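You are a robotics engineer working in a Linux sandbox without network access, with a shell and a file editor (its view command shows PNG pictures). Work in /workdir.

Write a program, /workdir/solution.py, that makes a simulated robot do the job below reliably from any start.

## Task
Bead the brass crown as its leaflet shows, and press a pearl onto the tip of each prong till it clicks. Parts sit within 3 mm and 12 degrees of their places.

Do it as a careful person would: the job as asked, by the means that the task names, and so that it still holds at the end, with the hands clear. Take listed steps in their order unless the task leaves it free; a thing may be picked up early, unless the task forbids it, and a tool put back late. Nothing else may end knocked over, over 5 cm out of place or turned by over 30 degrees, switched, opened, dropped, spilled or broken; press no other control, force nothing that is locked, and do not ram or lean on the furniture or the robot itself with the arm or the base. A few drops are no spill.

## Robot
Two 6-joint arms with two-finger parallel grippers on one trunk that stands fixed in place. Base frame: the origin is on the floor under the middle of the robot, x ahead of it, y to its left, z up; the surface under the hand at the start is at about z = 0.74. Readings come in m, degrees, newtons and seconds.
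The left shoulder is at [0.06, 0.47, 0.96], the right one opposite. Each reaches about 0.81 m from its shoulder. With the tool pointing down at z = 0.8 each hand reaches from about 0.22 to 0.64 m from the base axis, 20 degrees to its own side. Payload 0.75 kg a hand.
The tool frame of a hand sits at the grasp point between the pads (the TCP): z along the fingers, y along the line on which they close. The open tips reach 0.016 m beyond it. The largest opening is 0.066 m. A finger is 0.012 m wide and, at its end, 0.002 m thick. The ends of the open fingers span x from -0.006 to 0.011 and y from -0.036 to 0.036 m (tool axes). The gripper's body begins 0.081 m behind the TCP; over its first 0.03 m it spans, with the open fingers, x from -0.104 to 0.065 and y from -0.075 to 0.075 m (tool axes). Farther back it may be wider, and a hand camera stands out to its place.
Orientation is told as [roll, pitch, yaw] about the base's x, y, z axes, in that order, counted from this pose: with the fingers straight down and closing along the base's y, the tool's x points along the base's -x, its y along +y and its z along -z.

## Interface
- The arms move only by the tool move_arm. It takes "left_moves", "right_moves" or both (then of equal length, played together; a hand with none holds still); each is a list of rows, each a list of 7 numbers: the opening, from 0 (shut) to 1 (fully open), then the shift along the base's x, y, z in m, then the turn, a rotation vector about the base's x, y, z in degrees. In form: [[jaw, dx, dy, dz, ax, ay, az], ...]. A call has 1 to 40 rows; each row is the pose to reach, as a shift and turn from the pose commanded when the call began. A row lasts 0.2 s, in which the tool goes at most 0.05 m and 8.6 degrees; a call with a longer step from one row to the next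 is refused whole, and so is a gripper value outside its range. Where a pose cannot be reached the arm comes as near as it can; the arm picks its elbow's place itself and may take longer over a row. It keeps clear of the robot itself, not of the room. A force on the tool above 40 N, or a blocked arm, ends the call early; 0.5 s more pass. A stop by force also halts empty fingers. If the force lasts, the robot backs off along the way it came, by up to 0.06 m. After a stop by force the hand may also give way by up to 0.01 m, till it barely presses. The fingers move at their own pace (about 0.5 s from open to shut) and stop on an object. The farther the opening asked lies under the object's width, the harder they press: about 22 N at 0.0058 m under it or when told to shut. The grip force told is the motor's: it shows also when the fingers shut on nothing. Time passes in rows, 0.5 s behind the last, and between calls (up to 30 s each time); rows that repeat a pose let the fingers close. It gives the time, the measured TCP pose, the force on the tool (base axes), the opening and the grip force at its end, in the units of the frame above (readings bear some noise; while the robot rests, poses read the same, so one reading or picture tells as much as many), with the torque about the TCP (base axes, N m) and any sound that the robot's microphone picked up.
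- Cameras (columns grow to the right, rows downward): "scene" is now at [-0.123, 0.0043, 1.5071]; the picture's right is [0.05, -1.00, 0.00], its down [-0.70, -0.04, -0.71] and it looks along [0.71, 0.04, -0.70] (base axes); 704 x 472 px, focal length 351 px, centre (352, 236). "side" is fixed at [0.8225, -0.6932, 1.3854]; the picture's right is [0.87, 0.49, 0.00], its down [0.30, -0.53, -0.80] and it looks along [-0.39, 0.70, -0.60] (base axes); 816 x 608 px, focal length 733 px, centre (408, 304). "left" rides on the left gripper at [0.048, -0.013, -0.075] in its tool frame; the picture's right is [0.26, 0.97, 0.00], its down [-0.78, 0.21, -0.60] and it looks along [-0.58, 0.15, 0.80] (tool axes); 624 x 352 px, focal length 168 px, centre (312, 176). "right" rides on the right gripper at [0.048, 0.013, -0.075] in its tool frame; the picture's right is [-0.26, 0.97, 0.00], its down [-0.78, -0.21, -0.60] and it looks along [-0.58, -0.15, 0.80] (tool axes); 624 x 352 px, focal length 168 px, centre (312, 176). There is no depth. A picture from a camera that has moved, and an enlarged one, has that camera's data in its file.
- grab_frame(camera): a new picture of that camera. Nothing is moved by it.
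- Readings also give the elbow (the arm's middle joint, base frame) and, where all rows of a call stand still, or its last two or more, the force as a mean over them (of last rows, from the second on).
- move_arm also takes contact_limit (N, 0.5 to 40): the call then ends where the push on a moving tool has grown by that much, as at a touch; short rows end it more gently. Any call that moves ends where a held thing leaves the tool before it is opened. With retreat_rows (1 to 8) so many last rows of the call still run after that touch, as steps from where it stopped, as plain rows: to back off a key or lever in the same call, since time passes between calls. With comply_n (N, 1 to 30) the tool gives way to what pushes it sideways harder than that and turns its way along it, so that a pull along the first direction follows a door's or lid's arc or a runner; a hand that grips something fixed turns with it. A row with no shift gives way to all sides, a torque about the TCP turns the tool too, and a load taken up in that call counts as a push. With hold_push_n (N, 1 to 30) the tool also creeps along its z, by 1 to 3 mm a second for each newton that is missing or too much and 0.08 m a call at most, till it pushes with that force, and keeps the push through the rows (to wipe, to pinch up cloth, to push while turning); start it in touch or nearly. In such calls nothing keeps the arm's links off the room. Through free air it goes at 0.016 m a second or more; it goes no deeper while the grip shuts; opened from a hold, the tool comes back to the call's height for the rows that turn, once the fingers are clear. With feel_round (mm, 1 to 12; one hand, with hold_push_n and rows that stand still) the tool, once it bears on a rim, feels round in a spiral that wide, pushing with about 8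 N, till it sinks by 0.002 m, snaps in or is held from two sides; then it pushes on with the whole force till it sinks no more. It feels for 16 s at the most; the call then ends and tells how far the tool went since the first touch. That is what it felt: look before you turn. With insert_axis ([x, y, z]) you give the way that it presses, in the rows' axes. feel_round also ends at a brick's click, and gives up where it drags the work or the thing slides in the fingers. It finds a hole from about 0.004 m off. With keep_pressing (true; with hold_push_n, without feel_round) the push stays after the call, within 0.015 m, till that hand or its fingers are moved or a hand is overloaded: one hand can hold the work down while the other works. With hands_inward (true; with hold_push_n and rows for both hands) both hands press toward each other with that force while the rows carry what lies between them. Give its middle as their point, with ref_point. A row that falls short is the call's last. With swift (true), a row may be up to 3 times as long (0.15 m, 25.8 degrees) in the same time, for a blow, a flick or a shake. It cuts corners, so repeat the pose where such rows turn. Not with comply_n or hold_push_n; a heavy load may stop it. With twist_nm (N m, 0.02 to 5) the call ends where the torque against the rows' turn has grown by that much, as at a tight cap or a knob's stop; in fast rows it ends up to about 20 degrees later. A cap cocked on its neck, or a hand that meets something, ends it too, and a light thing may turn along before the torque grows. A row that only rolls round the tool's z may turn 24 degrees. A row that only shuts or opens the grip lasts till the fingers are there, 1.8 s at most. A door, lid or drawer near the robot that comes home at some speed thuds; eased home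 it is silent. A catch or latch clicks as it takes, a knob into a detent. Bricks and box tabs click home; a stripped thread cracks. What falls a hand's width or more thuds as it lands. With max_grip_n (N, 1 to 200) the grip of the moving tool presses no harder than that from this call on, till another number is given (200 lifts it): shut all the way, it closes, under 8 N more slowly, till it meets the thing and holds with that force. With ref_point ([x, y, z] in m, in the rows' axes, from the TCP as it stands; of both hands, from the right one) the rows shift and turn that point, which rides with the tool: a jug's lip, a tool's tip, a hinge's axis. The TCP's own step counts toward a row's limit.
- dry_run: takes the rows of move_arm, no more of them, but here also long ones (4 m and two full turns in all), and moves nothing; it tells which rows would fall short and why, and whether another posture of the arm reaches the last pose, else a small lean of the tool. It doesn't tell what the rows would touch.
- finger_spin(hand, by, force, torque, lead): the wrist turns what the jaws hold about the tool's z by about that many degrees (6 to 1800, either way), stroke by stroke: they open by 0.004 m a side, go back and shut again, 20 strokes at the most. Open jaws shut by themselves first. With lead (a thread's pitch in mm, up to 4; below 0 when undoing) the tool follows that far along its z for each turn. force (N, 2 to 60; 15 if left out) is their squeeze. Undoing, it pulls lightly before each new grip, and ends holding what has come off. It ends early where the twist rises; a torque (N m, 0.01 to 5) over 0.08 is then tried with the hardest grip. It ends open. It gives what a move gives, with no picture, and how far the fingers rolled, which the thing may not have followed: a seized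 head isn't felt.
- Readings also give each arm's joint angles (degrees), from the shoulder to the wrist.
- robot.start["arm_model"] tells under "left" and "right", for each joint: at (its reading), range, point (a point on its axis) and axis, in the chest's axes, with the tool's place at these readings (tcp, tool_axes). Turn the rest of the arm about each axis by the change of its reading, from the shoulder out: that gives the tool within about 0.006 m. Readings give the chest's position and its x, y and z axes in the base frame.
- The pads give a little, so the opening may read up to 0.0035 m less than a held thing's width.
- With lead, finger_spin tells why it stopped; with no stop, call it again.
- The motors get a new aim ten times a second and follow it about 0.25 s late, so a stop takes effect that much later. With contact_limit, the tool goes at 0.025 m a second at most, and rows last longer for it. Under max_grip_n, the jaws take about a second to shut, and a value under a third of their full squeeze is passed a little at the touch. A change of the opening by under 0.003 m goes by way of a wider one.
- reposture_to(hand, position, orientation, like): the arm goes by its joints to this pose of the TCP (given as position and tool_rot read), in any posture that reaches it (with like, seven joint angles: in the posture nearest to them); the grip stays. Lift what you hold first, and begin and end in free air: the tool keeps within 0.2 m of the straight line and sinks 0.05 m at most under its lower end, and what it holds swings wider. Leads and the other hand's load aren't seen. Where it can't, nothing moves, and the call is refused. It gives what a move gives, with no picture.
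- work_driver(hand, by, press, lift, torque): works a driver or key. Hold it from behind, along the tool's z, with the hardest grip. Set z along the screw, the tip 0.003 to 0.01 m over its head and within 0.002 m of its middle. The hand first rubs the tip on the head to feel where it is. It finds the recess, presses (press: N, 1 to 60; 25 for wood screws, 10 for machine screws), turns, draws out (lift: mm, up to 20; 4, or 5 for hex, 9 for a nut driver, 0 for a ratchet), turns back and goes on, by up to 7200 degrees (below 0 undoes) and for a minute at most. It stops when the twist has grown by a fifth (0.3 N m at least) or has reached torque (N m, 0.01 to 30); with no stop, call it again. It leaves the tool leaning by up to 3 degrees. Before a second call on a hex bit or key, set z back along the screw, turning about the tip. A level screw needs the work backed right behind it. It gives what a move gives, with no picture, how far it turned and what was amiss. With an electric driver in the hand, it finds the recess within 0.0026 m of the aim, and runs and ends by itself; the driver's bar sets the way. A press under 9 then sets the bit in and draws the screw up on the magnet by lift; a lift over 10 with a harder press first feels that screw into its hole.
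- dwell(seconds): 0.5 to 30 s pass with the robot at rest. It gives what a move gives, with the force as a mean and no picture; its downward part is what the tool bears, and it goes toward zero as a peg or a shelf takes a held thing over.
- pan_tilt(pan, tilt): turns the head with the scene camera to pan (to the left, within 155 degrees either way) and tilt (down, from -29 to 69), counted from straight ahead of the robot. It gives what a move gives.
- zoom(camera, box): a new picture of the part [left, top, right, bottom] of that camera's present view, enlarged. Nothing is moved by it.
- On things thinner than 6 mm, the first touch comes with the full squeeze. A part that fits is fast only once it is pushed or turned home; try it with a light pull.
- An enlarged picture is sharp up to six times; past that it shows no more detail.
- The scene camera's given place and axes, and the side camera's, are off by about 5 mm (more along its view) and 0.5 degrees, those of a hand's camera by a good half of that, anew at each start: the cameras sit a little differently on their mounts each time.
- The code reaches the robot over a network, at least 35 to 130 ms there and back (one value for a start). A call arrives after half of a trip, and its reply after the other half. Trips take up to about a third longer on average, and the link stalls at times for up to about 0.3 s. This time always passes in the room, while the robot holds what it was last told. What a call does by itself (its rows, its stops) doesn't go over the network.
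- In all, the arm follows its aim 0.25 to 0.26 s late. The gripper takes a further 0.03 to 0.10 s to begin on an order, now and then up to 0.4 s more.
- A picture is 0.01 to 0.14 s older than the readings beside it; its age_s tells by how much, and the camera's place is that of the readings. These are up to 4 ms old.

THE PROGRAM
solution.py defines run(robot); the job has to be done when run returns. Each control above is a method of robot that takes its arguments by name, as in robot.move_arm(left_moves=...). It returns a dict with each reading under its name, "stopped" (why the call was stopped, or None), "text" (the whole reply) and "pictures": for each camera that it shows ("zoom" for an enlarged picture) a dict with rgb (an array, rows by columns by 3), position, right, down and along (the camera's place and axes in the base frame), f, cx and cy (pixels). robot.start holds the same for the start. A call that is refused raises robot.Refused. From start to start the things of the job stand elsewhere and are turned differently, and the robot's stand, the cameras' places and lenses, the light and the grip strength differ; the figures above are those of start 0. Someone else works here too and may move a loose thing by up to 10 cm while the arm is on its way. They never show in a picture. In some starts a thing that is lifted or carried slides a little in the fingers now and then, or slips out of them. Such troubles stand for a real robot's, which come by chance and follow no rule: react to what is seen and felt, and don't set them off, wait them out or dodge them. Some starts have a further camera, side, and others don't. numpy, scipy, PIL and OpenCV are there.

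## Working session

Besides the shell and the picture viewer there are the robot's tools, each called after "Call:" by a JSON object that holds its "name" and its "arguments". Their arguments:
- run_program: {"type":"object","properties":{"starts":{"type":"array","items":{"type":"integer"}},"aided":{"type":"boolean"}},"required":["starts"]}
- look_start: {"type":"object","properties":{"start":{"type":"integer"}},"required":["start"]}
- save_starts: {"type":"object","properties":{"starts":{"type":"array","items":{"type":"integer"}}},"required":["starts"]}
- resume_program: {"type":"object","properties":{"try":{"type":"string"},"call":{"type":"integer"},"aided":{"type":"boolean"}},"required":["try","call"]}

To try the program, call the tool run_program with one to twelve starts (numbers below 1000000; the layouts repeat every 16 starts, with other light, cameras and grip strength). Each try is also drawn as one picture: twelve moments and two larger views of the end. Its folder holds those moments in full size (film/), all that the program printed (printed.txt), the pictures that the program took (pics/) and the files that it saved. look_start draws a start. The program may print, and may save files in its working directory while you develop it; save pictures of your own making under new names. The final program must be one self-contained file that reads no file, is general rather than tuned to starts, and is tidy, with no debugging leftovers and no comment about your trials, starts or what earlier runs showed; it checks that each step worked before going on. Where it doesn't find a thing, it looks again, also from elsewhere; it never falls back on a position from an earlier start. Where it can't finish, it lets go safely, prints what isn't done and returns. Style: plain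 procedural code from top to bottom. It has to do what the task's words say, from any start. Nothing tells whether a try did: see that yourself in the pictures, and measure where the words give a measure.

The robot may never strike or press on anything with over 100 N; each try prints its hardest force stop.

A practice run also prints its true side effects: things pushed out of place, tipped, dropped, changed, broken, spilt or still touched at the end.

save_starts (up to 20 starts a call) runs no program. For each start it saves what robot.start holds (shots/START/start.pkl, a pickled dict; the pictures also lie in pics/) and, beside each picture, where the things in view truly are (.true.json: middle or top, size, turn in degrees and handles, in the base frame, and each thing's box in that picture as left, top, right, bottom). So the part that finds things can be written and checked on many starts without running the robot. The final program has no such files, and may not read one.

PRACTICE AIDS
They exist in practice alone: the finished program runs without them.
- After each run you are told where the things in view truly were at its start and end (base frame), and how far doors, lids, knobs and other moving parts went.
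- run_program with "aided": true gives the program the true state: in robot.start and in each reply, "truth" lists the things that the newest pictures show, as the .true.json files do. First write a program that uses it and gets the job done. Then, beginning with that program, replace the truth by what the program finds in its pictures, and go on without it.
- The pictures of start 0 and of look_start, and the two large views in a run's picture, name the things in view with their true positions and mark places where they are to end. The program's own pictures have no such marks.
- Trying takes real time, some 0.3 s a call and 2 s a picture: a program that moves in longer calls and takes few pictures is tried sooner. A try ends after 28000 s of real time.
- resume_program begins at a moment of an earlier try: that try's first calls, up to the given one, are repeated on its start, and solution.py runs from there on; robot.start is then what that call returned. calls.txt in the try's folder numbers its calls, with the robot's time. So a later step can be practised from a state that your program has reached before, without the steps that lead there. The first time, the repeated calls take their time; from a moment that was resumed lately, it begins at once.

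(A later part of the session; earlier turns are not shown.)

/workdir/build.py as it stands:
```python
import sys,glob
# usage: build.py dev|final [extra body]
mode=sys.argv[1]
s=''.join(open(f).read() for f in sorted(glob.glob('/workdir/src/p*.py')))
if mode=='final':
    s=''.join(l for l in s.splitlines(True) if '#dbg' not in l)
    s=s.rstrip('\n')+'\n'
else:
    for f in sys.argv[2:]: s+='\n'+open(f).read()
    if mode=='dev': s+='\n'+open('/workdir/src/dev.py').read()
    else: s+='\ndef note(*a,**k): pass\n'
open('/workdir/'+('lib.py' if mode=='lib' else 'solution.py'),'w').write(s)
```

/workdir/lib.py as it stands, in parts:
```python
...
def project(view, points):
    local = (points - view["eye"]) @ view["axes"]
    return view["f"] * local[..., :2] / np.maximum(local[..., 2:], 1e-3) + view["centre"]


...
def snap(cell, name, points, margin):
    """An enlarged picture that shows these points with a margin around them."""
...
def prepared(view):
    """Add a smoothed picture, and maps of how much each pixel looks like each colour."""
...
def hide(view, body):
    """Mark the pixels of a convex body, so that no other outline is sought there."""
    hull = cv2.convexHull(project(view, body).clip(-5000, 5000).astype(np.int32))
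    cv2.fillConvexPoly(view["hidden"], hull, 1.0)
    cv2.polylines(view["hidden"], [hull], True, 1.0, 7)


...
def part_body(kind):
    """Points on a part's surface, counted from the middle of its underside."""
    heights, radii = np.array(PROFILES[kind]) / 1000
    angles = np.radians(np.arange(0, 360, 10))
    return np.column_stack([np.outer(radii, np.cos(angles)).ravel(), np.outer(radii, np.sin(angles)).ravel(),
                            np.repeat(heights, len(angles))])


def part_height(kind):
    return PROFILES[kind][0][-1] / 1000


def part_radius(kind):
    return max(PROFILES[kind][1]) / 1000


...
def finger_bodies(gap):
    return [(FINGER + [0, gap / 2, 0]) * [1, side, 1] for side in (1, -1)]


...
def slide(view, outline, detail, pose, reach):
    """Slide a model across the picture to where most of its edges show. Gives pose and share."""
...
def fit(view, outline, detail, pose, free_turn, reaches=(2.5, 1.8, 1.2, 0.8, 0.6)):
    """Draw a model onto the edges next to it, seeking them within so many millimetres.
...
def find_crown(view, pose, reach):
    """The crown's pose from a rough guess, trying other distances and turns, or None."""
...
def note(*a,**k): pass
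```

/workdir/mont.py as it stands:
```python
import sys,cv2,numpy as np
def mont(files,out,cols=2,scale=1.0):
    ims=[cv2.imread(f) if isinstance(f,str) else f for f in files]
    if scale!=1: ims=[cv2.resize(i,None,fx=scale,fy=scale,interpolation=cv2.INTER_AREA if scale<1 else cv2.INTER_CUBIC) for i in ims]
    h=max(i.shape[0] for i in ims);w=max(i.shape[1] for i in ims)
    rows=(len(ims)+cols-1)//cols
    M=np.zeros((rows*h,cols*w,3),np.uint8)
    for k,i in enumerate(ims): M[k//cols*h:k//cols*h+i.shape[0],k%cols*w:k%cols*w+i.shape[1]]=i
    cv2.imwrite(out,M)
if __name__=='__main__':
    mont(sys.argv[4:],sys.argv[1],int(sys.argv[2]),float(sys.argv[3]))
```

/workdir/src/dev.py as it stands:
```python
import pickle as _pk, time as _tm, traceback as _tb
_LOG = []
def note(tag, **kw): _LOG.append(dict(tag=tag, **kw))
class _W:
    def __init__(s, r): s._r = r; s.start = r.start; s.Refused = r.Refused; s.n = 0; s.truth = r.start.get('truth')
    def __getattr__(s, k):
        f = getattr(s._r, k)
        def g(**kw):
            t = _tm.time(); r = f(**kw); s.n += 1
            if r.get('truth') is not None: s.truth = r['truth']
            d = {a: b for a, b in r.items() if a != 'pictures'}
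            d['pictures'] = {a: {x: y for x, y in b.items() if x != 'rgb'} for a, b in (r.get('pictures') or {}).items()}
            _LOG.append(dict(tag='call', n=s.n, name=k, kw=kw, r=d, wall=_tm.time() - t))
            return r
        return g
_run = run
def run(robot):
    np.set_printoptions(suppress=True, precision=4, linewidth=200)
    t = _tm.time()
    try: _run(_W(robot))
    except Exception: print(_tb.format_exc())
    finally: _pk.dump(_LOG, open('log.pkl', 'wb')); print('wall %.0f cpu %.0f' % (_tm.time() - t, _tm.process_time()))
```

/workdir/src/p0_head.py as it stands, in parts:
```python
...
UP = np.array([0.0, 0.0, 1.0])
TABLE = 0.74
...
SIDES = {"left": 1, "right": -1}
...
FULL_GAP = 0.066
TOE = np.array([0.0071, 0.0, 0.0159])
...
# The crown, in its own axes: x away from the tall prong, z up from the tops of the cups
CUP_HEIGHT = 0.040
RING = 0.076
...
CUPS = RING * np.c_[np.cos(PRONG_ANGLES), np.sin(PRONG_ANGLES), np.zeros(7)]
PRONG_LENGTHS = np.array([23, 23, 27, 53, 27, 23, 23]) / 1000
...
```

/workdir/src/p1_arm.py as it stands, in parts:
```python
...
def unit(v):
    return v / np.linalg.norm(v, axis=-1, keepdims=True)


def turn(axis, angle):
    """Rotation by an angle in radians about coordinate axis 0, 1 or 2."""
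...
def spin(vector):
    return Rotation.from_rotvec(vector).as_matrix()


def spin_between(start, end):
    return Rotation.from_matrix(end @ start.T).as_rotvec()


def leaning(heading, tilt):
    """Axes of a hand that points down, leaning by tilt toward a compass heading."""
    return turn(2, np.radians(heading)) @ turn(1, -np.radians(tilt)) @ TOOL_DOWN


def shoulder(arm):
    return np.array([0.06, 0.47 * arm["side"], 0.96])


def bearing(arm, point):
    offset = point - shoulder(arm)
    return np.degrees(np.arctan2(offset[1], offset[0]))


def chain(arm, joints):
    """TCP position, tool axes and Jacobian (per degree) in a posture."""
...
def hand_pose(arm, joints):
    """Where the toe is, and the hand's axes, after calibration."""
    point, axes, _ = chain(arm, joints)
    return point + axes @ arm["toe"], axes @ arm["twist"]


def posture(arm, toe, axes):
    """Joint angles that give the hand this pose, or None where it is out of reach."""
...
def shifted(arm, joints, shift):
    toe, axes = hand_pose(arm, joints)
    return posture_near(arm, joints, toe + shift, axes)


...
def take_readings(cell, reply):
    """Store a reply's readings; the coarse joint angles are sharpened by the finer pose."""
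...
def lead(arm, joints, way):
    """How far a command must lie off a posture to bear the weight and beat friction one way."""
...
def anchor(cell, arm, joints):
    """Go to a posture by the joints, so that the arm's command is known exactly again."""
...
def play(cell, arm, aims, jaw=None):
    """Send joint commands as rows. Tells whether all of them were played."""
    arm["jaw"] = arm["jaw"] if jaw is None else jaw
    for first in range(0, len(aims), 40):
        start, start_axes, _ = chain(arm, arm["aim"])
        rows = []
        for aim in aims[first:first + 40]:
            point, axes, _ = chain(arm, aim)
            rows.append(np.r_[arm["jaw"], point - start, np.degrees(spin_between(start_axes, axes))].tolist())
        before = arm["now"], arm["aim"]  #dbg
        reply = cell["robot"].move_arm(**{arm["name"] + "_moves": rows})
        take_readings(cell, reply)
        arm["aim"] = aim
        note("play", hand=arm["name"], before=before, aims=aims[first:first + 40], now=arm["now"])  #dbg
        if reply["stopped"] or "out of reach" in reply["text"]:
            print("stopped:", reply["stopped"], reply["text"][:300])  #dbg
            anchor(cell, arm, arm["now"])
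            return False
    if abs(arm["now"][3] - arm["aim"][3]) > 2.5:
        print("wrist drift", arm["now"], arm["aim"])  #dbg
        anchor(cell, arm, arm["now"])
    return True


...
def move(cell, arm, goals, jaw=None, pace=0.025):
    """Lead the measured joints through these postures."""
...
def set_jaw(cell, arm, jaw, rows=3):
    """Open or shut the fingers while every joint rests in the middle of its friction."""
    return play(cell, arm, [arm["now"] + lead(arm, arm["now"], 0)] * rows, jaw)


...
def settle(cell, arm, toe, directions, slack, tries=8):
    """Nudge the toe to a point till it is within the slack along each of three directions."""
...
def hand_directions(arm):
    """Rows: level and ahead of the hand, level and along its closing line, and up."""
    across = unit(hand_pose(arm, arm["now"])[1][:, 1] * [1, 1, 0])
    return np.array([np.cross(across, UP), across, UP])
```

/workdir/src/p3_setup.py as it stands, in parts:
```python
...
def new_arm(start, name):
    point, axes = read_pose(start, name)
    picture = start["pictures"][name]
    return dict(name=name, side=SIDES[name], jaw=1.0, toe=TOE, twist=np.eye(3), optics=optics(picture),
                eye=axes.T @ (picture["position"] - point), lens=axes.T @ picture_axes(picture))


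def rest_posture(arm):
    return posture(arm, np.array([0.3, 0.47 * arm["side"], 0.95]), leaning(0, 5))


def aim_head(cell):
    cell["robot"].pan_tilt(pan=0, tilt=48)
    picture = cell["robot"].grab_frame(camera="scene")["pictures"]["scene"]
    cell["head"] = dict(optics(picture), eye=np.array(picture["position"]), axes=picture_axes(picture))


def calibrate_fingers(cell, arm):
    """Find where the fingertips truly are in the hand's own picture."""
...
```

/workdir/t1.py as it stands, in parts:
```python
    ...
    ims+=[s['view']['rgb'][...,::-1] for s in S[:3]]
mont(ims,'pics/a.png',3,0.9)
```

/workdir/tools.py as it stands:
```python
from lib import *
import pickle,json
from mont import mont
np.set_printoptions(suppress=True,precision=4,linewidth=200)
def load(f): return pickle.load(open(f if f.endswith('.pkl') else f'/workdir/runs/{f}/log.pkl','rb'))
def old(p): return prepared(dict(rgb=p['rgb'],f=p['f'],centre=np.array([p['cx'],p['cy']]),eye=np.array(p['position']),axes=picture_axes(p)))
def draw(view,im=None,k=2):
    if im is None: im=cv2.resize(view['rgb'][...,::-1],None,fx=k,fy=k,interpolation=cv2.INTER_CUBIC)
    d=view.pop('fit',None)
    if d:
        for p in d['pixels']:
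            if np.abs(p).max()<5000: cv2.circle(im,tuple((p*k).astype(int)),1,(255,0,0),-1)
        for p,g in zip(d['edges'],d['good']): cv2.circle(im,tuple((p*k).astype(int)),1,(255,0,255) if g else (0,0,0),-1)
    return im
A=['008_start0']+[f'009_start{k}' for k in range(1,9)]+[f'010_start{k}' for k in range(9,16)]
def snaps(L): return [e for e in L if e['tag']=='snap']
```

```bash
cd /workdir && python3 - <<'E'
s=open('src/p0_head.py').read()
s=s.replace("CUP_HEIGHT = 0.040","CUP_HEIGHT = 0.044")
open('src/p0_head.py','w').write(s)
s=open('src/p1_arm.py').read()
s=s.replace('''    if abs(arm["now"][3] - arm["aim"][3]) > 2.5:''','''    if abs(arm["now"][3] - arm["aim"][3]) > 2.5 + 25 / max(abs(arm["now"][4]), 2):''')
open('src/p1_arm.py','w').write(s)
s=open('src/p3_setup.py').read()
s+='''def hide_hand(view, arm):
    toe, axes = hand_pose(arm, arm["now"])
    for body in finger_bodies(arm["gap"]):
        hide(view, body @ axes.T + toe)


def calibrate_head(cell):
    """Find the crown, and correct the head camera so that it sees it level and at its height."""
    ahead = np.array([0.57, 0, TABLE + CUP_HEIGHT])
    seen = find_crown(snap(cell, "scene", ahead, 0.19), (np.eye(3), ahead), 0.15)
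    if seen is not None:
        seen = find_crown(snap(cell, "scene", seen[1], 0.09), seen, 0.01)
    if seen is None:
        return False
    head = cell["head"]
    level = spin(0.6 * np.cross(seen[0][:, 2], UP))
    middle = head["eye"] + level @ (seen[1] - head["eye"])
    sight = unit(middle - head["eye"])
    shift = (sight + UP * sight[2]) * (ahead[2] - middle[2]) / (2 * sight[2])
    head.update(axes=level @ head["axes"], eye=head["eye"] + shift)
    cell["crown"] = turn(2, np.arctan2(seen[0][1, 0], seen[0][0, 0])), middle + shift
    return True


def calibrate_hand(cell, arm):
    """Look at the crown, and correct the hand so that it sees it where the head does."""
    axes, middle = cell["crown"]
    toe = middle - 0.09 * unit((middle - shoulder(arm)) * [1, 1, 0]) + 0.085 * UP
    move(cell, arm, [posture(arm, toe, leaning(bearing(arm, toe), 38))])
    view = snap(cell, arm["name"], middle + CUPS @ axes.T, 0.04)
    hide_hand(view, arm)
    seen = find_crown(view, cell["crown"], 0.03)
    if seen is None:
        return False
    point, tool, _ = chain(arm, arm["now"])
    for place, turned in (("toe", "twist"), ("eye", "lens")):
        moved = middle + axes @ seen[0].T @ (point + tool @ arm[place] - seen[1])
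        arm[place], arm[turned] = tool.T @ (moved - point), tool.T @ axes @ seen[0].T @ tool @ arm[turned]
    return True


'''
open('src/p3_setup.py','w').write(s)
E
cat > expC.py <<'E'
def tr(cell,kind,p):
    T=[t for t in cell['robot'].truth or [] if t['name'].split()[0]==kind]
    if not T: return None
    t=min(T,key=lambda t:np.linalg.norm(np.array(t['centre'])-p));return t['centre'],t['tilt'],t['foot_top_z']
def find_part(cell, arm, kind, foot, reach, turn_=0.5):
    view = snap(cell, arm["name"], foot + UP*part_height(kind)/2, reach + part_radius(kind)+.004)
    hide_hand(view, arm)
    pose, _ = slide(view, part_outline, kind, (np.eye(3), foot), reach)
    pose, good, seen = fit(view, part_outline, kind, pose, turn_)
    toe,ax=hand_pose(arm,arm['now'])
    note('partfit',kind=kind,pose=pose,good=good,seen=seen)
    print('  see',kind,good,seen,'d',(pose[1]-foot)*1000,'rel',hand_directions(arm)@(pose[1]-toe)*1000,'tilt',np.degrees(np.arccos(pose[0][2,2])).round(1),tr(cell,kind,foot))
    return pose if good > 0.5*seen else None
def at(arm,z): return shifted(arm,arm['now'],UP*(z-hand_pose(arm,arm['now'])[0][2]))
def line(arm,shift,n=3): return [shifted(arm,arm['now'],shift*(k+1)/n) for k in range(n)]
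def glide(cell,arm,shift,pace=.004,jaw=None):
    n=int(np.linalg.norm(shift)/pace)+1
    path=[arm['now']]+line(arm,shift,n)
    way=np.sign(path[-1]-path[0])*(np.abs(path[-1]-path[0])>.02)
    return play(cell,arm,[q+lead(arm,q,way) for q in path+path[-1:]],jaw)
def pick(cell,arm,kind,foot,tilt):
    p=foot+UP*.04;q=posture(arm,p,leaning(bearing(arm,p),tilt))
    move(cell,arm,[at(arm,.88),shifted(arm,q,UP*(.88-p[2])),q],.5)
    s=find_part(cell,arm,kind,foot,.022)
    if s is None: return None
    foot=s[1]
    move(cell,arm,[shifted(arm,arm['now'],foot+UP*.03-hand_pose(arm,arm['now'])[0]),shifted(arm,arm['now'],foot+UP*.005-hand_pose(arm,arm['now'])[0])],pace=.012)
    s=find_part(cell,arm,kind,foot,.005)
    if s is None: return None
    foot=s[1]
    settle(cell,arm,foot+UP*.0015,hand_directions(arm),(.001,.0005,.0008))
    toe,ax=hand_pose(arm,arm['now']);print('  before grip',hand_directions(arm)@(foot-toe)*1000)
    set_jaw(cell,arm,0,4)
    print('  gap',arm['gap'],cell['reply'][arm['name']+'_grip_force'],tr(cell,kind,foot))
    up=ax.T@UP
    glide(cell,arm,UP*.03)
    toe,ax=hand_pose(arm,arm['now'])
    s=find_part(cell,arm,kind,toe-UP*.0015,.005)
    return None if s is None else ax.T@(s[1]-toe)
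def crown_view(cell,arm,kind,held,crown,reach):
    toe,ax=hand_pose(arm,arm['now'])
    view=snap(cell,arm['name'],np.vstack([crown[1]+CUPS@crown[0].T-UP*.01,toe]),.015)
    hide_hand(view,arm)
    pose,good,seen=fit(view,part_outline,kind,(np.eye(3),toe+ax@held),.5)
    hide(view,part_body(kind)+pose[1])
    for k,kd,z in cell['placed']: hide(view,part_body(kd)*1.1+crown[1]+crown[0]@CUPS[k]+UP*z)
    c=find_crown(view,crown,reach)
    print('  crown',None if c is None else ((c[1]-crown[1])*1000,np.degrees(spin_between(cell['crown'][0],c[0]))),'held',good,seen,hand_directions(arm)@(pose[1]-toe-ax@held)*1000)
    return c,pose[1]
def place(cell,arm,kind,held,k,tilt,off):
    crown=cell['crown'];tip=crown[1]+crown[0]@CUPS[k]+UP*PRONG_LENGTHS[k]
    p=tip+UP*.012;q=posture(arm,p,leaning(bearing(arm,p),tilt))
    move(cell,arm,[at(arm,.88),shifted(arm,q,UP*(.88-p[2])),q])
    crown,b=crown_view(cell,arm,kind,held,crown,.012)
    if crown is None: return
    tip=crown[1]+crown[0]@(CUPS[k]+UP*PRONG_LENGTHS[k])
    toe,ax=hand_pose(arm,arm['now'])
    s=find_part(cell,arm,kind,toe+ax@held,.005)
    if s is not None: held=ax.T@(s[1]-toe)
    D=hand_directions(arm)
    settle(cell,arm,tip+UP*.003-ax@held+D.T@off,D,(.0005,.0005,.0012))
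    toe,ax=hand_pose(arm,arm['now']);print('  aligned',D@(toe+ax@held-tip)*1000,tr(cell,kind,tip))
    glide(cell,arm,-UP*.008,.002)
    toe,ax=hand_pose(arm,arm['now']);print('  down',D@(toe+ax@held-tip)*1000,cell['reply'][arm['name']+'_force'],tr(cell,kind,tip))
    c,b=crown_view(cell,arm,kind,held,crown,.004)
    if c is not None: print('  seen',D@(b-c[1]-c[0]@(CUPS[k]+UP*PRONG_LENGTHS[k]))*1000)
    z=sum(part_height(kd) for kk,kd,_ in cell['placed'] if kk==k)
    if kind=='pearl':
        for j in range(5):
            arm_way=np.array([0,1,0,0,0,0.])
            play(cell,arm,[arm['aim']+arm_way*.25*i for i in (1,2,2)])
            toe,ax=hand_pose(arm,arm['now']);r=cell['reply'];print('  press',D@(toe+ax@held-tip)*1000,r[arm['name']+'_force'],tr(cell,kind,tip),{a:r[a] for a in r if 'sound' in a or 'hear' in a},[l for l in r['text'].split('\n') if 'click' in l])
    else:
        toe,ax=hand_pose(arm,arm['now'])
        glide(cell,arm,UP*(tip[2]-PRONG_LENGTHS[k]+z+.002-(toe+ax@held)[2]),.003)
        toe,ax=hand_pose(arm,arm['now']);print('  low',D@(toe+ax@held-tip)*1000,cell['reply'][arm['name']+'_force'],tr(cell,kind,tip))
        cell['placed'].append((k,kind,z))
    set_jaw(cell,arm,(2*part_radius(kind)+.007)/FULL_GAP,4)
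    print('  released',tr(cell,kind,tip))
    move(cell,arm,[shifted(arm,arm['now'],-ax[:,2]*.02+UP*.01)],pace=.008)
    snap(cell,arm['name'],tip-UP*.01,.03);print('  end',tr(cell,kind,tip))
def run(robot):
    cell=dict(robot=robot,arms={n:new_arm(robot.start,n) for n in SIDES},placed=[])
    take_readings(cell,robot.start)
    for arm in cell['arms'].values():
        anchor(cell,arm,posture(arm,np.array([.33,.3*arm['side'],.93]),leaning(-25*arm['side'],15)));calibrate_fingers(cell,arm);move(cell,arm,[rest_posture(arm)])
    aim_head(cell);truth=robot.truth;note('truth',truth=truth)
    print(calibrate_head(cell),cell['crown'][1]);c=cell['crown'][1]
    for arm in cell['arms'].values():
        print(calibrate_hand(cell,arm),arm['toe']-TOE)
        todo=[3,2,1,0] if arm['side']>0 else [4,5,6]
        kinds=('blue','green','red','yellow') if arm['side']>0 else ('pearl',)
        for t in truth:
            kind=t['name'].split()[0];p=np.array(t['centre']);p[2]=t['foot_top_z'][0]
            if kind not in kinds or not todo or np.linalg.norm((p-c)[:2])<.135 or p[0]>.63 or p[1]*arm['side']<0: continue
            if min(np.linalg.norm(np.array(u['centre'])-t['centre']) for u in truth if u is not t)<.042: continue
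            k=todo[0];tip=c+CUPS[k]+UP*.01
            tilt=next((a for a in range(38,60,2) if posture(arm,tip+.015*unit(tip-shoulder(arm)),leaning(bearing(arm,tip),a)) is not None),None)
            if posture(arm,p,leaning(bearing(arm,p),tilt)) is None: continue
            print(arm['name'],kind,p,'prong',k,'tilt',tilt,'call',robot.n)
            held=pick(cell,arm,kind,p,tilt)
            if held is None: set_jaw(cell,arm,.5);continue
            place(cell,arm,kind,held,todo.pop(0),tilt,np.zeros(3))
        move(cell,arm,[at(arm,.89),rest_posture(arm)])
    snap(cell,'scene',c,.1)
E
python3 build.py dev expC.py && python3 -c "import solution"
```

```text
(no output)
```

Call:
{"name": "run_program", "arguments": {"starts": [0,4], "aided": true}}

```text
start 0: the program ran to its end; ended at 319 s after 186 calls; force stops 0; side effects: none; picture: runs/013_start0/film.png
truly, at the start (base frame, m): blue crown bead middle [0.414, 0.231, 0.747], turned -51.0 degrees; green crown bead middle [0.465, 0.237, 0.747], turned 153.0 degrees; red crown bead middle [0.388, 0.153, 0.749], turned 123.0 degrees; green crown bead middle [0.602, 0.353, 0.747], turned 108.0 degrees; red crown bead middle [0.435, -0.115, 0.749], turned -16.0 degrees; yellow crown bead middle [0.458, 0.307, 0.745], turned -120.0 degrees; red crown bead middle [0.579, 0.165, 0.756], turned 46.0 degrees; green crown bead middle [0.661, 0.337, 0.747], turned 171.0 degrees; blue crown bead middle [0.457, 0.076, 0.747], turned 129.0 degrees; pearl middle [0.61, -0.303, 0.753], turned -147.0 degrees; pearl middle [0.528, -0.3, 0.753], turned 169.0 degrees; pearl middle [0.426, -0.294, 0.747], turned 79.0 degrees; pearl middle [0.654, -0.236, 0.753], turned -150.0 degrees; pearl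 middle [0.438, -0.249, 0.747], turned -5.0 degrees; pearl middle [0.427, -0.159, 0.747], turned 171.0 degrees; pearl middle [0.416, -0.381, 0.747], turned 136.0 degrees
truly, at the end (base frame, m): blue crown bead middle [0.414, 0.231, 0.747], turned -51.0 degrees; green crown bead middle [0.465, 0.237, 0.747], turned 153.0 degrees; red crown bead middle [0.388, 0.153, 0.749], turned 123.0 degrees; green crown bead middle [0.53, -0.076, 0.774], turned 55.0 degrees; red crown bead middle [0.435, -0.115, 0.749], turned -16.0 degrees; yellow crown bead middle [0.506, -0.008, 0.787], turned -146.0 degrees; red crown bead middle [0.579, 0.165, 0.756], turned 47.0 degrees; green crown bead middle [0.661, 0.337, 0.747], turned 171.0 degrees; blue crown bead middle [0.564, -0.006, 0.774], turned 41.0 degrees; pearl middle [0.502, -0.077, 0.809], turned -121.0 degrees; pearl middle [0.523, -0.105, 0.805], turned -172.0 degrees; pearl middle [0.555, -0.12, 0.805], turned 97.0 degrees; pearl middle [0.654, -0.236, 0.753], turned -150.0 degrees; pearl middle [0.438, -0.249, 0.747], turned -5.0 degrees; pearl middle [0.427, -0.159, 0.747], turned 171.0 degrees; pearl middle [0.416, -0.381, 0.747], turned 136.0 degrees
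8,  0.0746, -0.0357])) held 43 44 [ 0.1973 -0.0763 -0.0389]
  seen [ 0.7128 -0.0554 -5.8996]
  press [ 0.3215 -0.2529 -7.4701] [-4.0, -3.3, 7.5] ([0.525, -0.107, 0.805], 4, [0.797, 0.812]) {'heard': 'snap'} []
  press [ 0.9846 -0.2915 -7.6222] [-7.0, -6.3, 12.3] ([0.525, -0.107, 0.805], 4, [0.797, 0.812]) {} []
  press [ 1.2468 -0.5885 -7.8573] [-11.4, -7.1, 16.0] ([0.525, -0.107, 0.805], 4, [0.797, 0.812]) {} []
  press [ 1.3984 -0.6281 -8.3844] [-11.3, -8.6, 18.6] ([0.525, -0.107, 0.805], 4, [0.797, 0.812]) {} []
  press [  2.4244  -0.4091 -11.7994] [-6.9, -7.3, 17.6] ([0.525, -0.107, 0.805], 4, [0.797, 0.812]) {} []
  released ([0.525, -0.107, 0.805], 0, [0.798, 0.811])
  end ([0.525, -0.107, 0.805], 0, [0.798, 0.811])
right pearl [ 0.426 -0.294  0.74 ] prong 6 tilt 38 call 160
  see pearl 72 72 d [ -0.5803 -11.6128   0.9607] rel [ -5.8724  -9.9106 -39.2543] tilt 0.0 ([0.426, -0.294, 0.747], 0, [0.74, 0.754])
  see pearl 38 72 d [ 0.4153  0.3158 -0.5537] rel [ 0.6356  0.4707 -5.1757] tilt 0.1 ([0.426, -0.294, 0.747], 0, [0.74, 0.754])
  before grip [ 0.0823 -0.1549 -1.0926]
  gap 0.0145 22.0 ([0.426, -0.294, 0.747], 0, [0.74, 0.754])
  see pearl 38 52 d [0.5335 0.0088 1.2965] rel [ 0.4824 -0.228  -0.2035] tilt 0.1 ([0.426, -0.294, 0.776], 1, [0.769, 0.783])
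  crown (array([ 0.7335, -0.4624, -0.1072]), array([ 0.0074,  0.0899, -0.1014])) held 26 39 [ 0.4739  0.1882 -0.4917]
  see pearl 29 50 d [-1.0465 -0.3578  0.3272] rel [-0.5846  0.0678  0.1205] tilt 0.0 ([0.555, -0.12, 0.822], 1, [0.816, 0.829])
  aligned [0.232  0.1412 2.2022] ([0.558, -0.12, 0.814], 1, [0.807, 0.821])
  down [ 0.4267  0.1669 -6.1235] [1.3, 0.7, 4.8] ([0.558, -0.12, 0.806], 1, [0.799, 0.813])
  crown (array([ 0.2213,  0.0157, -0.6309]), array([-0.4186,  0.2418, -0.1582])) held 31 42 [ 1.4132 -0.0618 -0.5843]
  seen [ 1.5546  0.0761 -6.6657]
  press [ 0.4291 -0.2345 -7.2978] [-3.3, -1.3, 9.3] ([0.558, -0.121, 0.805], 1, [0.798, 0.812]) {'heard': 'snap'} []
  press [ 0.4854 -0.3227 -7.3507] [-12.7, -9.4, 12.4] ([0.558, -0.121, 0.805], 1, [0.798, 0.812]) {} []
  press [ 1.1493 -0.4518 -8.3275] [-12.7, -8.3, 16.1] ([0.558, -0.121, 0.805], 0, [0.798, 0.811]) {} []
  press [ 1.8237 -0.2911 -9.3143] [-11.1, -7.6, 16.0] ([0.558, -0.121, 0.805], 0, [0.798, 0.811]) {} []
  press [  2.5838  -0.6421 -12.7153] [-5.1, -3.4, 15.8] ([0.558, -0.121, 0.805], 0, [0.798, 0.811]) {} []
  released ([0.555, -0.12, 0.805], 0, [0.798, 0.811])
  end ([0.555, -0.12, 0.805], 0, [0.798, 0.811])
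wall 767 cpu 21

start 4: the program ran to its end; ended at 308 s after 197 calls; force stops 0; side effects: none; picture: runs/013_start4/film.png
truly, at the start (base frame, m): blue crown bead middle [0.499, 0.174, 0.747], turned 69.0 degrees; green crown bead middle [0.425, 0.329, 0.747], turned 102.0 degrees; red crown bead middle [0.623, 0.293, 0.755], turned 107.0 degrees; green crown bead middle [0.614, 0.168, 0.747], turned -81.0 degrees; red crown bead middle [0.441, 0.268, 0.749], turned 154.0 degrees; yellow crown bead middle [0.474, 0.487, 0.745], turned 117.0 degrees; red crown bead middle [0.691, 0.363, 0.749], turned 142.0 degrees; green crown bead middle [0.396, 0.227, 0.747], turned -44.0 degrees; blue crown bead middle [0.617, 0.473, 0.747], turned 114.0 degrees; pearl middle [0.461, -0.084, 0.747], turned 122.0 degrees; pearl middle [0.435, -0.235, 0.747], turned 52.0 degrees; pearl middle [0.568, -0.25, 0.753], turned 124.0 degrees; pearl middle [0.409, -0.34, 0.747], turned 1.0 degrees; pearl middle [0.366, -0.268, 0.747], turned -128.0 degrees; pearl middle [0.506, -0.147, 0.753], turned 17.0 degrees; pearl middle [0.374, 0.024, 0.747], turned 27.0 degrees
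truly, at the end (base frame, m): blue crown bead middle [0.495, 0.048, 0.789], turned 63.0 degrees; green crown bead middle [0.502, 0.083, 0.789], turned 87.0 degrees; red crown bead middle [0.524, 0.111, 0.791], turned 89.0 degrees; green crown bead middle [0.614, 0.168, 0.747], turned -81.0 degrees; red crown bead middle [0.592, 0.089, 0.775], turned -127.0 degrees; yellow crown bead middle [0.474, 0.487, 0.745], turned 117.0 degrees; red crown bead middle [0.691, 0.363, 0.749], turned 142.0 degrees; green crown bead middle [0.396, 0.227, 0.747], turned -44.0 degrees; blue crown bead middle [0.617, 0.473, 0.747], turned 114.0 degrees; pearl middle [0.505, 0.014, 0.809], turned 123.0 degrees; pearl middle [0.529, -0.011, 0.805], turned 65.0 degrees; pearl middle [0.562, -0.024, 0.805], turned 150.0 degrees; pearl middle [0.409, -0.34, 0.747], turned 1.0 degrees; pearl middle [0.366, -0.268, 0.747], turned -128.0 degrees; pearl middle [0.506, -0.147, 0.753], turned 17.0 degrees; pearl middle [0.374, 0.024, 0.747], turned 27.0 degrees
[ 0.0059,  0.0097, -0.9169])) held 38 42 [ 0.3696 -0.2853 -0.2163]
  seen [ 0.2403 -0.1186 -6.2842]
  press [ 0.0913  0.1948 -7.4635] [-11.5, -9.4, 7.5] ([0.529, -0.012, 0.805], 0, [0.798, 0.811]) {'heard': 'snap'} []
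  press [ 0.3415  0.174  -7.4871] [-9.0, -8.4, 12.2] ([0.53, -0.012, 0.805], 0, [0.798, 0.811]) {} []
  press [ 0.7087  0.0331 -7.6519] [-8.3, -7.1, 16.1] ([0.53, -0.012, 0.805], 1, [0.798, 0.811]) {} []
  press [ 0.8833  0.2099 -7.5994] [-6.3, -5.9, 19.1] ([0.53, -0.012, 0.805], 1, [0.798, 0.811]) {} []
  press [ 1.1818  0.2893 -7.9133] [-17.5, -16.5, 21.5] ([0.53, -0.012, 0.805], 1, [0.798, 0.811]) {} []
  released ([0.53, -0.012, 0.805], 0, [0.798, 0.811])
  end ([0.53, -0.012, 0.805], 0, [0.798, 0.811])
right pearl [ 0.568 -0.25   0.746] prong 6 tilt 38 call 166
  see pearl 72 72 d [-6.5609  6.7287  2.4495] rel [ -2.8666   8.7858 -35.9932] tilt 0.0 ([0.568, -0.25, 0.753], 0, [0.746, 0.759])
  see pearl 61 72 d [ 0.2432 -0.1288 -0.7987] rel [ 0.7991  0.57   -4.3801] tilt 0.1 ([0.568, -0.25, 0.753], 0, [0.746, 0.759])
  before grip [ 0.5254 -0.2218 -1.7135]
  gap 0.0138 32.7 ([0.568, -0.25, 0.753], 1, [0.746, 0.76])
  see pearl 34 45 d [ 0.2728 -0.0342  0.8062] rel [ 0.2454 -0.1241 -0.6938] tilt 0.1 ([0.567, -0.25, 0.782], 1, [0.775, 0.789])
  crown (array([2.0484, 4.518 , 0.0272]), array([ 0.2805, -0.1332, -0.9054])) held 20 36 [-0.0456  0.1398 -0.075 ]
  see pearl 23 56 d [ 6.7328  4.1628 -4.8641] rel [ 8.045  -1.5665 -5.5478] tilt 0.1 ([0.561, -0.028, 0.822], 2, [0.815, 0.829])
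  aligned [-0.819  -0.9854  2.5085] ([0.563, -0.025, 0.814], 1, [0.807, 0.821])
  down [-0.8008 -0.4632 -5.8308] [1.2, 1.7, 5.3] ([0.563, -0.025, 0.806], 2, [0.799, 0.813])
  crown (array([-0.1571, -0.6987,  0.0962]), array([ 0.2322, -0.036 , -1.2019])) held 36 38 [-0.0855  0.2175  0.0362]
  seen [-0.0978 -0.1287 -5.9757]
  press [-0.4136 -0.1363 -7.1264] [-10.3, -7.9, 6.4] ([0.563, -0.024, 0.805], 2, [0.798, 0.812]) {'heard': 'snap'} []
  press [-0.0853 -0.204  -7.1443] [-10.2, -7.7, 11.1] ([0.563, -0.024, 0.805], 0, [0.798, 0.811]) {} []
  press [ 0.9051 -0.6367 -7.3618] [-6.0, -5.5, 14.5] ([0.564, -0.024, 0.805], 0, [0.798, 0.811]) {} []
  press [ 1.1822 -0.6902 -7.567 ] [-9.6, -7.5, 18.9] ([0.564, -0.024, 0.805], 0, [0.798, 0.811]) {} []
  press [ 1.6066 -0.7502 -7.9129] [-14.6, -11.9, 20.7] ([0.564, -0.024, 0.805], 1, [0.798, 0.811]) {} []
  released ([0.562, -0.024, 0.805], 0, [0.798, 0.811])
  end ([0.562, -0.024, 0.805], 0, [0.798, 0.811])
wall 756 cpu 23
```

```bash
cd /workdir && cat runs/013_start0/printed.txt | cut -c1-190 | head -75; ls runs/013_start0/pics | wc -l
```

```text
fingers left 99 119 [-0.0028  0.0042  0.0022]
fingers right 87 120 [ 0.0006 -0.0003 -0.0028]
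True [ 0.5685 -0.0551  0.784 ]
True [-0.0042 -0.006  -0.001 ]
left blue [0.414 0.231 0.74 ] prong 3 tilt 38 call 12
  see blue 66 72 d [-1.4956 -6.3991  2.415 ] rel [  3.4967  -8.4552 -36.3745] tilt 0.0 ([0.414, 0.231, 0.747], 0, [0.74, 0.755])
  see blue 36 72 d [-0.9906  0.5294  0.0901] rel [-1.2945  0.7073 -4.5314] tilt 0.2 ([0.414, 0.231, 0.747], 0, [0.74, 0.755])
left green [0.465 0.237 0.74 ] prong 3 tilt 38 call 17
  see green 49 72 d [-1.0175 -6.3308  2.7999] rel [  2.8459  -6.6426 -36.3852] tilt 0.1 ([0.465, 0.237, 0.747], 0, [0.74, 0.755])
  see green 36 72 d [-1.2648  0.3934  0.1223] rel [-1.2317 -0.0318 -3.9745] tilt 0.4 ([0.465, 0.237, 0.747], 0, [0.74, 0.755])
left red [0.388 0.153 0.74 ] prong 3 tilt 38 call 22
  see red 67 72 d [-2.1983 -5.6738  2.2384] rel [  3.4371  -6.7971 -37.1287] tilt 0.1 ([0.388, 0.153, 0.749], 0, [0.74, 0.759])
  see red 31 72 d [-1.3705  0.4614  0.3456] rel [-1.6275 -0.3283 -4.1456] tilt 0.1 ([0.388, 0.153, 0.749], 0, [0.74, 0.759])
left green [0.602 0.353 0.74 ] prong 3 tilt 38 call 27
  see green 54 72 d [ 0.8391 -7.6212  3.2905] rel [  3.0713  -8.9104 -35.8982] tilt 0.1 ([0.602, 0.353, 0.747], 0, [0.74, 0.755])
  see green 53 72 d [-0.724   0.5848 -0.1754] rel [-0.7504 -1.0064 -5.011 ] tilt 0.2 ([0.602, 0.353, 0.747], 0, [0.74, 0.755])
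  before grip [-0.83   -0.1166 -1.0479]
  gap 0.0149 22.2 ([0.602, 0.353, 0.748], 0, [0.74, 0.755])
  see green 27 45 d [ 1.3724 -0.3181 -0.4799] rel [ 1.4072 -0.068  -1.9799] tilt 0.1 ([0.601, 0.353, 0.776], 0, [0.768, 0.783])
  crown (array([-0.112 ,  0.6525, -0.3206]), array([-0.0462,  0.0558,  0.0895])) held 23 38 [-0.3942 -0.0288  0.0318]
  see green 28 44 d [-2.5091  2.0983  1.6865] rel [-1.7952 -0.6089 -0.2831] tilt 0.1 ([0.494, -0.051, 0.852], 1, [0.844, 0.86])
  aligned [-0.1092 -0.4862  1.9135] ([0.496, -0.052, 0.843], 1, [0.836, 0.851])
  down [ 2.4528 -0.8327  0.6728] [1.2, -2.5, 7.8] ([0.497, -0.055, 0.842], 2, [0.834, 0.85])
  crown (array([ 0.1692, -0.0838, -0.0915]), array([-0.0775,  0.0955,  0.0971])) held 21 41 [ 8.5765  1.2846 -4.7862]
  seen [10.8438  0.3606 -4.0746]
  low [  1.9923  -0.9921 -51.779 ] [0.9, -0.2, 5.4] ([0.497, -0.054, 0.79], 2, [0.782, 0.797])
  released ([0.529, -0.078, 0.774], 90, [0.766, 0.781])
  end ([0.529, -0.078, 0.774], 90, [0.766, 0.781])
left yellow [0.458 0.307 0.74 ] prong 2 tilt 38 call 48
  see yellow 71 72 d [ 0.1881 -8.4094  2.3826] rel [  4.3724  -9.0696 -37.2037] tilt 0.0 ([0.458, 0.307, 0.745], 0, [0.74, 0.751])
  see yellow 64 72 d [-1.0025  0.2742  0.1263] rel [-0.8046  1.2763 -4.6045] tilt 0.7 ([0.458, 0.307, 0.745], 0, [0.74, 0.751])
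  before grip [-0.5077 -0.3693 -1.0017]
  gap 0.0158 22.4 ([0.457, 0.306, 0.746], 0, [0.74, 0.751])
  see yellow 30 50 d [ 2.5748 -0.6776 -1.2806] rel [ 2.6406  0.3404 -2.7806] tilt 0.5 ([0.457, 0.307, 0.774], 0, [0.768, 0.779])
  crown (array([-0.5045,  1.5945, -0.2797]), array([-0.1185,  0.0634, -2.9357])) held 30 46 [ 0.3204  0.1938 -0.0657]
  see yellow 35 47 d [-2.4523  2.0153  1.8598] rel [-0.4717 -0.1375 -0.8965] tilt 0.2 ([0.502, -0.016, 0.824], 0, [0.818, 0.829])
  aligned [0.346  0.216  2.4286] ([0.504, -0.011, 0.817], 2, [0.811, 0.823])
  down [-0.0229  0.5747 -6.9183] [1.9, -1.6, 4.5] ([0.505, -0.011, 0.808], 2, [0.802, 0.814])
  crown (array([ 0.3359, -0.2137, -0.4225]), array([-0.0719,  0.1801, -3.0006])) held 30 44 [ 1.5148 -0.1843 -0.7747]
  seen [ 1.0783  0.1455 -7.436 ]
  low [ -1.0442   0.2787 -26.745 ] [-4.7, 4.5, 5.9] ([0.504, -0.01, 0.788], 2, [0.782, 0.794])
  released ([0.504, -0.01, 0.787], 0, [0.782, 0.793])
  end ([0.504, -0.01, 0.787], 0, [0.782, 0.793])
left red [0.579 0.165 0.746] prong 1 tilt 38 call 72
  see red 63 72 d [ 0.0926 -6.5819  2.867 ] rel [  3.9683  -6.697  -36.5092] tilt 0.0 ([0.579, 0.165, 0.756], 0, [0.746, 0.765])
  see red 35 72 d [-1.4339  0.66   -0.2067] rel [-1.8207  0.8465 -4.3483] tilt 0.5 ([0.579, 0.165, 0.756], 0, [0.746, 0.765])
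left blue [0.457 0.076 0.74 ] prong 1 tilt 38 call 77
  see blue 70 72 d [-1.8954 -4.4886  2.4383] rel [  2.6292  -5.0044 -36.1056] tilt 0.1 ([0.457, 0.076, 0.747], 0, [0.74, 0.755])
  see blue 40 72 d [-1.6231  0.7577  0.2022] rel [-2.4703 -1.3622 -4.2297] tilt 0.4 ([0.457, 0.076, 0.747], 0, [0.74, 0.755])
  before grip [-0.8273  0.2003 -1.5261]
  gap 0.0148 22.7 ([0.457, 0.076, 0.748], 0, [0.74, 0.755])
  see blue 30 44 d [-0.1844 -0.1311  0.1957] rel [-0.0463 -0.2215 -1.3043] tilt 0.1 ([0.456, 0.077, 0.775], 0, [0.768, 0.783])
  crown (array([ 0.1391,  1.2416, -0.0506]), array([-0.0287,  0.0236, -2.9326])) held 29 40 [-0.0704 -0.2797  0.0705]
  see blue 27 45 d [-0.4337  0.0148  0.1423] rel [-0.3542 -0.4648 -1.1704] tilt 0.1 ([0.525, 0.011, 0.821], 2, [0.813, 0.828])
  aligned [0.3987 0.3141 2.8572] ([0.53, 0.013, 0.815], 6, [0.807, 0.823])
  down [2.017  0.3064 0.1677] [-3.6, 2.6, 9.3] ([0.532, 0.012, 0.812], 5, [0.804, 0.821])
  crown (array([ 0.0409, -0.2529, -0.2158]), array([-0.1289, -0.0818, -3.0077])) held 30 40 [ 0.1178 -0.5045 -0.0337]
  seen [ 1.9486 -0.1503  0.5387]
  low [  3.5476   1.4267 -19.3824] [1.7, -1.2, 5.9] ([0.534, 0.012, 0.793], 5, [0.785, 0.801])
  released ([0.564, -0.007, 0.774], 90, [0.763, 0.785])
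  end ([0.564, -0.007, 0.774], 90, [0.763, 0.785])
True [ 0.007  -0.0092 -0.0025]
right pearl [ 0.61  -0.303  0.746] prong 4 tilt 38 call 102
  see pearl 72 72 d [ -2.9867 -10.5852   1.1119] rel [ -6.4194  -9.5421 -38.3853] tilt 0.0 ([0.61, -0.303, 0.753], 0, [0.746, 0.759])
  see pearl 62 72 d [ 0.9753 -0.3265  0.0789] rel [ 0.6832  1.7018 -4.0199] tilt 0.0 ([0.61, -0.303, 0.753], 0, [0.746, 0.759])
  before grip [-0.4838  0.0022 -1.536 ]
  gap 0.0137 22.6 ([0.61, -0.303, 0.753], 1, [0.746, 0.76])
  see pearl 30 45 d [-2.0607 -0.6127  0.11  ] rel [-2.1477 -0.0946 -1.39  ] tilt 0.1 ([0.609, -0.303, 0.782], 1, [0.775, 0.789])
  crown (array([1.1689, 0.2978, 0.2686]), array([ 0.0966, -0.0963,  0.0477])) held 42 43 [ 0.4626  0.1509 -0.1158]
  see pearl 42 45 d [ 0.0783  0.3066 -0.0252] rel [-1.8858  0.035  -1.4137] tilt 0.1 ([0.498, -0.081, 0.826], 2, [0.818, 0.833])
  aligned [0.1763 0.2428 3.3092] ([0.501, -0.08, 0.819], 3, [0.812, 0.826])
  down [-0.1857  0.3932 -5.508 ] [0.4, 1.2, 3.5] ([0.501, -0.08, 0.81], 3, [0.803, 0.818])
  crown (array([ 0.1662, -0.1469, -0.6725]), array([-0.2861,  0.2228, -0.1722])) held 40 41 [ 0.098   0.1661 -0.0561]
  seen [-0.4239  0.4605 -5.499 ]
  press [-0.1961  0.0985 -7.2827] [-0.9, -0.9, 6.8] ([0.501, -0.08, 0.809], 3, [0.801, 0.816]) {'heard': 'snap'} []
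124
```

```bash
cd /workdir && cat runs/013_start4/printed.txt | cut -c1-190 | head -70
```

```text
fingers left 104 125 [ 0.0027 -0.0019  0.0014]
fingers right 101 125 [ 0.0035 -0.0008  0.0005]
True [0.5668 0.0484 0.784 ]
True [-0.0024 -0.0125 -0.0042]
left blue [0.499 0.174 0.74 ] prong 3 tilt 38 call 12
  see blue 61 72 d [-4.0503 -2.4466  3.9209] rel [ -1.4947  -3.1508 -34.5765] tilt 0.1 ([0.499, 0.174, 0.747], 0, [0.74, 0.755])
  see blue 56 72 d [-0.2112 -0.3827 -0.1894] rel [-2.2266  0.4958 -8.2923] tilt 0.3 ([0.499, 0.174, 0.747], 0, [0.74, 0.755])
  before grip [-2.2129  1.937  -4.1214]
  gap 0.0144 33.6 ([0.498, 0.173, 0.748], 1, [0.741, 0.756])
  see blue 28 52 d [-0.8858  0.3203 -4.1802] rel [-0.89   -0.3086 -5.6802] tilt 0.3 ([0.498, 0.173, 0.777], 0, [0.769, 0.784])
  crown (array([-0.2616,  0.4017,  0.3749]), array([ 0.0281,  0.308 , -0.0452])) held 33 47 [ 1.0783  0.5947 -0.6427]
  see blue 29 51 d [-0.4595  0.9533  0.6406] rel [-2.0015 -0.3505 -4.9847] tilt 0.5 ([0.492, 0.05, 0.848], 4, [0.84, 0.856])
  aligned [0.4664 0.3257 1.9292] ([0.495, 0.049, 0.845], 2, [0.837, 0.853])
  down [ 2.2887  0.1552 -1.4862] [0.9, 0.4, 8.6] ([0.496, 0.048, 0.842], 2, [0.834, 0.85])
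  crown (array([ 1.2625, -0.6003, -0.5484]), array([0.0638, 0.2375, 0.4702])) held 33 46 [ 1.5304  0.0682 -1.045 ]
  seen [ 2.043   0.2939 -1.8893]
  low [  2.0416  -0.2831 -52.2949] [0.0, -0.7, 3.7] ([0.495, 0.047, 0.791], 2, [0.783, 0.799])
  released ([0.495, 0.047, 0.789], 0, [0.782, 0.797])
  end ([0.495, 0.047, 0.789], 0, [0.782, 0.797])
left green [0.425 0.329 0.74 ] prong 2 tilt 38 call 37
  see green 59 72 d [-1.6889  0.4696  4.3843] rel [ -0.8851  -1.3554 -34.6117] tilt 0.0 ([0.425, 0.329, 0.747], 0, [0.74, 0.755])
  see green 38 72 d [-1.5325 -2.7717 -1.1947] rel [-1.1853 -3.8898 -5.4887] tilt 0.2 ([0.425, 0.329, 0.747], 0, [0.74, 0.755])
  before grip [ 0.6888  0.2118 -0.8579]
  gap 0.0148 32.9 ([0.424, 0.328, 0.748], 0, [0.74, 0.755])
  see green 25 46 d [ 1.4702 -0.7792 -0.2005] rel [ 1.6605 -0.1072 -1.7005] tilt 0.3 ([0.422, 0.329, 0.775], 1, [0.767, 0.783])
  crown (array([ 1.8379, -0.3656,  0.7215]), array([-0.0597, -0.0093,  1.6561])) held 25 42 [ 0.6513  0.201  -0.4407]
  see green 26 46 d [ 0.0031 -0.056  -0.0322] rel [ 1.7313 -0.1723 -1.6996] tilt 0.3 ([0.503, 0.083, 0.826], 0, [0.818, 0.833])
  aligned [-0.0385  0.3887  2.5929] ([0.503, 0.082, 0.82], 0, [0.812, 0.827])
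  down [-0.6294  0.0967 -7.0496] [0.6, -1.4, 4.8] ([0.503, 0.083, 0.81], 0, [0.803, 0.818])
  crown (array([-0.1174, -0.0598, -0.1419]), array([-0.1258, -0.092 ,  1.6058])) held 21 42 [ 0.1226  0.1517 -0.0941]
  seen [-0.3887  0.3085 -6.8645]
  low [ -1.0123   0.1351 -25.9601] [2.0, -1.6, 4.8] ([0.502, 0.083, 0.791], 0, [0.784, 0.799])
  released ([0.502, 0.083, 0.789], 0, [0.782, 0.797])
  end ([0.502, 0.083, 0.789], 0, [0.782, 0.797])
left red [0.623 0.293 0.746] prong 1 tilt 38 call 61
  see red 58 72 d [-0.9336 -4.5542  2.9443] rel [  0.2582  -4.3085 -36.1615] tilt 0.1 ([0.623, 0.294, 0.755], 0, [0.746, 0.765])
  see red 41 72 d [-1.1696  0.6517  0.0933] rel [-1.3996  0.1801 -4.0882] tilt 0.1 ([0.623, 0.294, 0.755], 0, [0.746, 0.765])
  before grip [-0.6346 -0.1574 -0.9933]
  gap 0.0181 32.8 ([0.623, 0.293, 0.756], 0, [0.746, 0.765])
  see red 39 46 d [-1.4904  0.0109  0.9007] rel [-1.4166 -0.4632 -0.5993] tilt 0.4 ([0.622, 0.294, 0.784], 0, [0.774, 0.793])
  crown (array([ 1.3323, -0.9893,  0.7364]), array([-0.0782, -0.1151,  1.4521])) held 24 27 [ 1.0347  0.4415 -0.6408]
  see red 34 46 d [ 0.4963 -0.028  -0.2552] rel [-1.0089 -0.1899 -0.8455] tilt 0.4 ([0.525, 0.112, 0.822], 1, [0.813, 0.832])
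  aligned [-0.2812 -0.0001  1.9419] ([0.526, 0.109, 0.816], 2, [0.806, 0.826])
  down [-0.6254 -0.2162 -7.2861] [0.8, -1.8, 5.0] ([0.525, 0.109, 0.806], 2, [0.796, 0.816])
  crown (array([ 0.6756, -0.1537,  0.3455]), array([-0.2087, -0.148 ,  1.563 ])) held 16 28 [ 1.1883  0.2891 -0.7031]
  seen [ 0.0106 -0.0922 -8.1696]
  low [ -0.8553  -0.265  -21.7647] [1.7, -0.2, 4.3] ([0.525, 0.109, 0.792], 2, [0.782, 0.802])
  released ([0.525, 0.109, 0.791], 0, [0.782, 0.801])
  end ([0.525, 0.109, 0.791], 0, [0.782, 0.801])
left red [0.441 0.268 0.74 ] prong 0 tilt 38 call 84
  see red 62 72 d [1.2497 2.1839 3.283 ] rel [  0.7959   1.389  -36.027 ] tilt 0.1 ([0.441, 0.268, 0.749], 0, [0.74, 0.759])
  see red 43 72 d [-3.7118 -3.0515 -0.0555] rel [-1.732  -4.6011 -4.3976] tilt 0.1 ([0.441, 0.268, 0.749], 0, [0.74, 0.759])
  before grip [-0.509  -0.1174 -1.1417]
  gap 0.0174 33.3 ([0.441, 0.268, 0.75], 0, [0.74, 0.759])
  see red 35 43 d [-1.5601  0.3066  0.614 ] rel [-1.5021 -0.521  -0.886 ] tilt 0.1 ([0.44, 0.268, 0.778], 0, [0.768, 0.788])
  crown (array([ 1.51  , -1.783 ,  0.2395]), array([-0.0103, -0.096 ,  1.398 ])) held 31 37 [ 0.2758  0.397  -0.2928]
  see red 31 44 d [ 0.0327  0.3718 -0.0449] rel [-1.6757 -0.217  -0.9419] tilt 0.2 ([0.557, 0.126, 0.822], 1, [0.813, 0.832])
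  aligned [-0.0741 -0.4611  3.3171] ([0.559, 0.123, 0.816], 3, [0.806, 0.826])
  down [ 2.3062 -0.9062  1.5104] [-1.6, 0.9, 9.6] ([0.56, 0.121, 0.814], 3, [0.804, 0.825])
  crown (array([ 1.0709, -0.051 ,  0.6592]), array([-0.0228, -0.0633,  1.3579])) held 30 36 [-0.0281  0.3342 -0.0416]
  seen [ 1.3184 -1.1961  0.8186]
  low [  3.259   -2.2568 -19.5974] [-1.8, 0.1, 5.7] ([0.56, 0.119, 0.793], 3, [0.783, 0.803])
  released ([0.521, 0.11, 0.791], 0, [0.782, 0.801])
  end ([0.521, 0.11, 0.791], 0, [0.782, 0.801])
True [ 0.0021  0.0071 -0.0047]
right pearl [ 0.461 -0.084  0.74 ] prong 4 tilt 38 call 113
  see pearl 71 72 d [-8.412   3.1319  1.8001] rel [ -3.3245   7.382  -37.4988] tilt 0.0 ([0.461, -0.084, 0.747], 0, [0.74, 0.754])
  see pearl 48 72 d [-0.3379 -0.522  -0.0649] rel [-1.1256  0.053  -4.3119] tilt 0.0 ([0.461, -0.084, 0.747], 0, [0.74, 0.754])
  before grip [-0.1262 -0.0076 -0.8151]
  gap 0.0137 32.7 ([0.46, -0.084, 0.747], 0, [0.74, 0.754])
```

```bash
cd /workdir && sed -i 's/CUP_HEIGHT = 0.044/CUP_HEIGHT = 0.042/' src/p0_head.py && python3 build.py lib && cat > t3.py <<'E'
from tools import *
import sys
L=load(sys.argv[1]);ims=[];sel=[int(a) for a in sys.argv[2:]]
k=0
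for i,e in enumerate(L):
    if e['tag']=='partfit':
        s=[x for x in L[:i] if x['tag']=='snap'][-1];k+=1
        if k not in sel: continue
        v=prepared(dict(s['view']));hide_hand(v,s['arm'])
        fit(v,part_outline,e['kind'],e['pose'],.5,(1,.6))
        im=draw(v,k=2);c=(project(v,e['pose'][1]+UP*.007)*2).astype(int)
        im=np.pad(im,((300,300),(300,300),(0,0)))[c[1]+60:c[1]+540,c[0]+60:c[0]+540]
        cv2.putText(im:=im.copy(),str(k),(5,20),0,.7,(255,255,255),2);ims.append(im)
mont(ims,'pics/a.png',4,1)
E
python3 t3.py 013_start0 2 6 9 10 13 14 19 20 23 24 27 28
```

```text
(no output)
```

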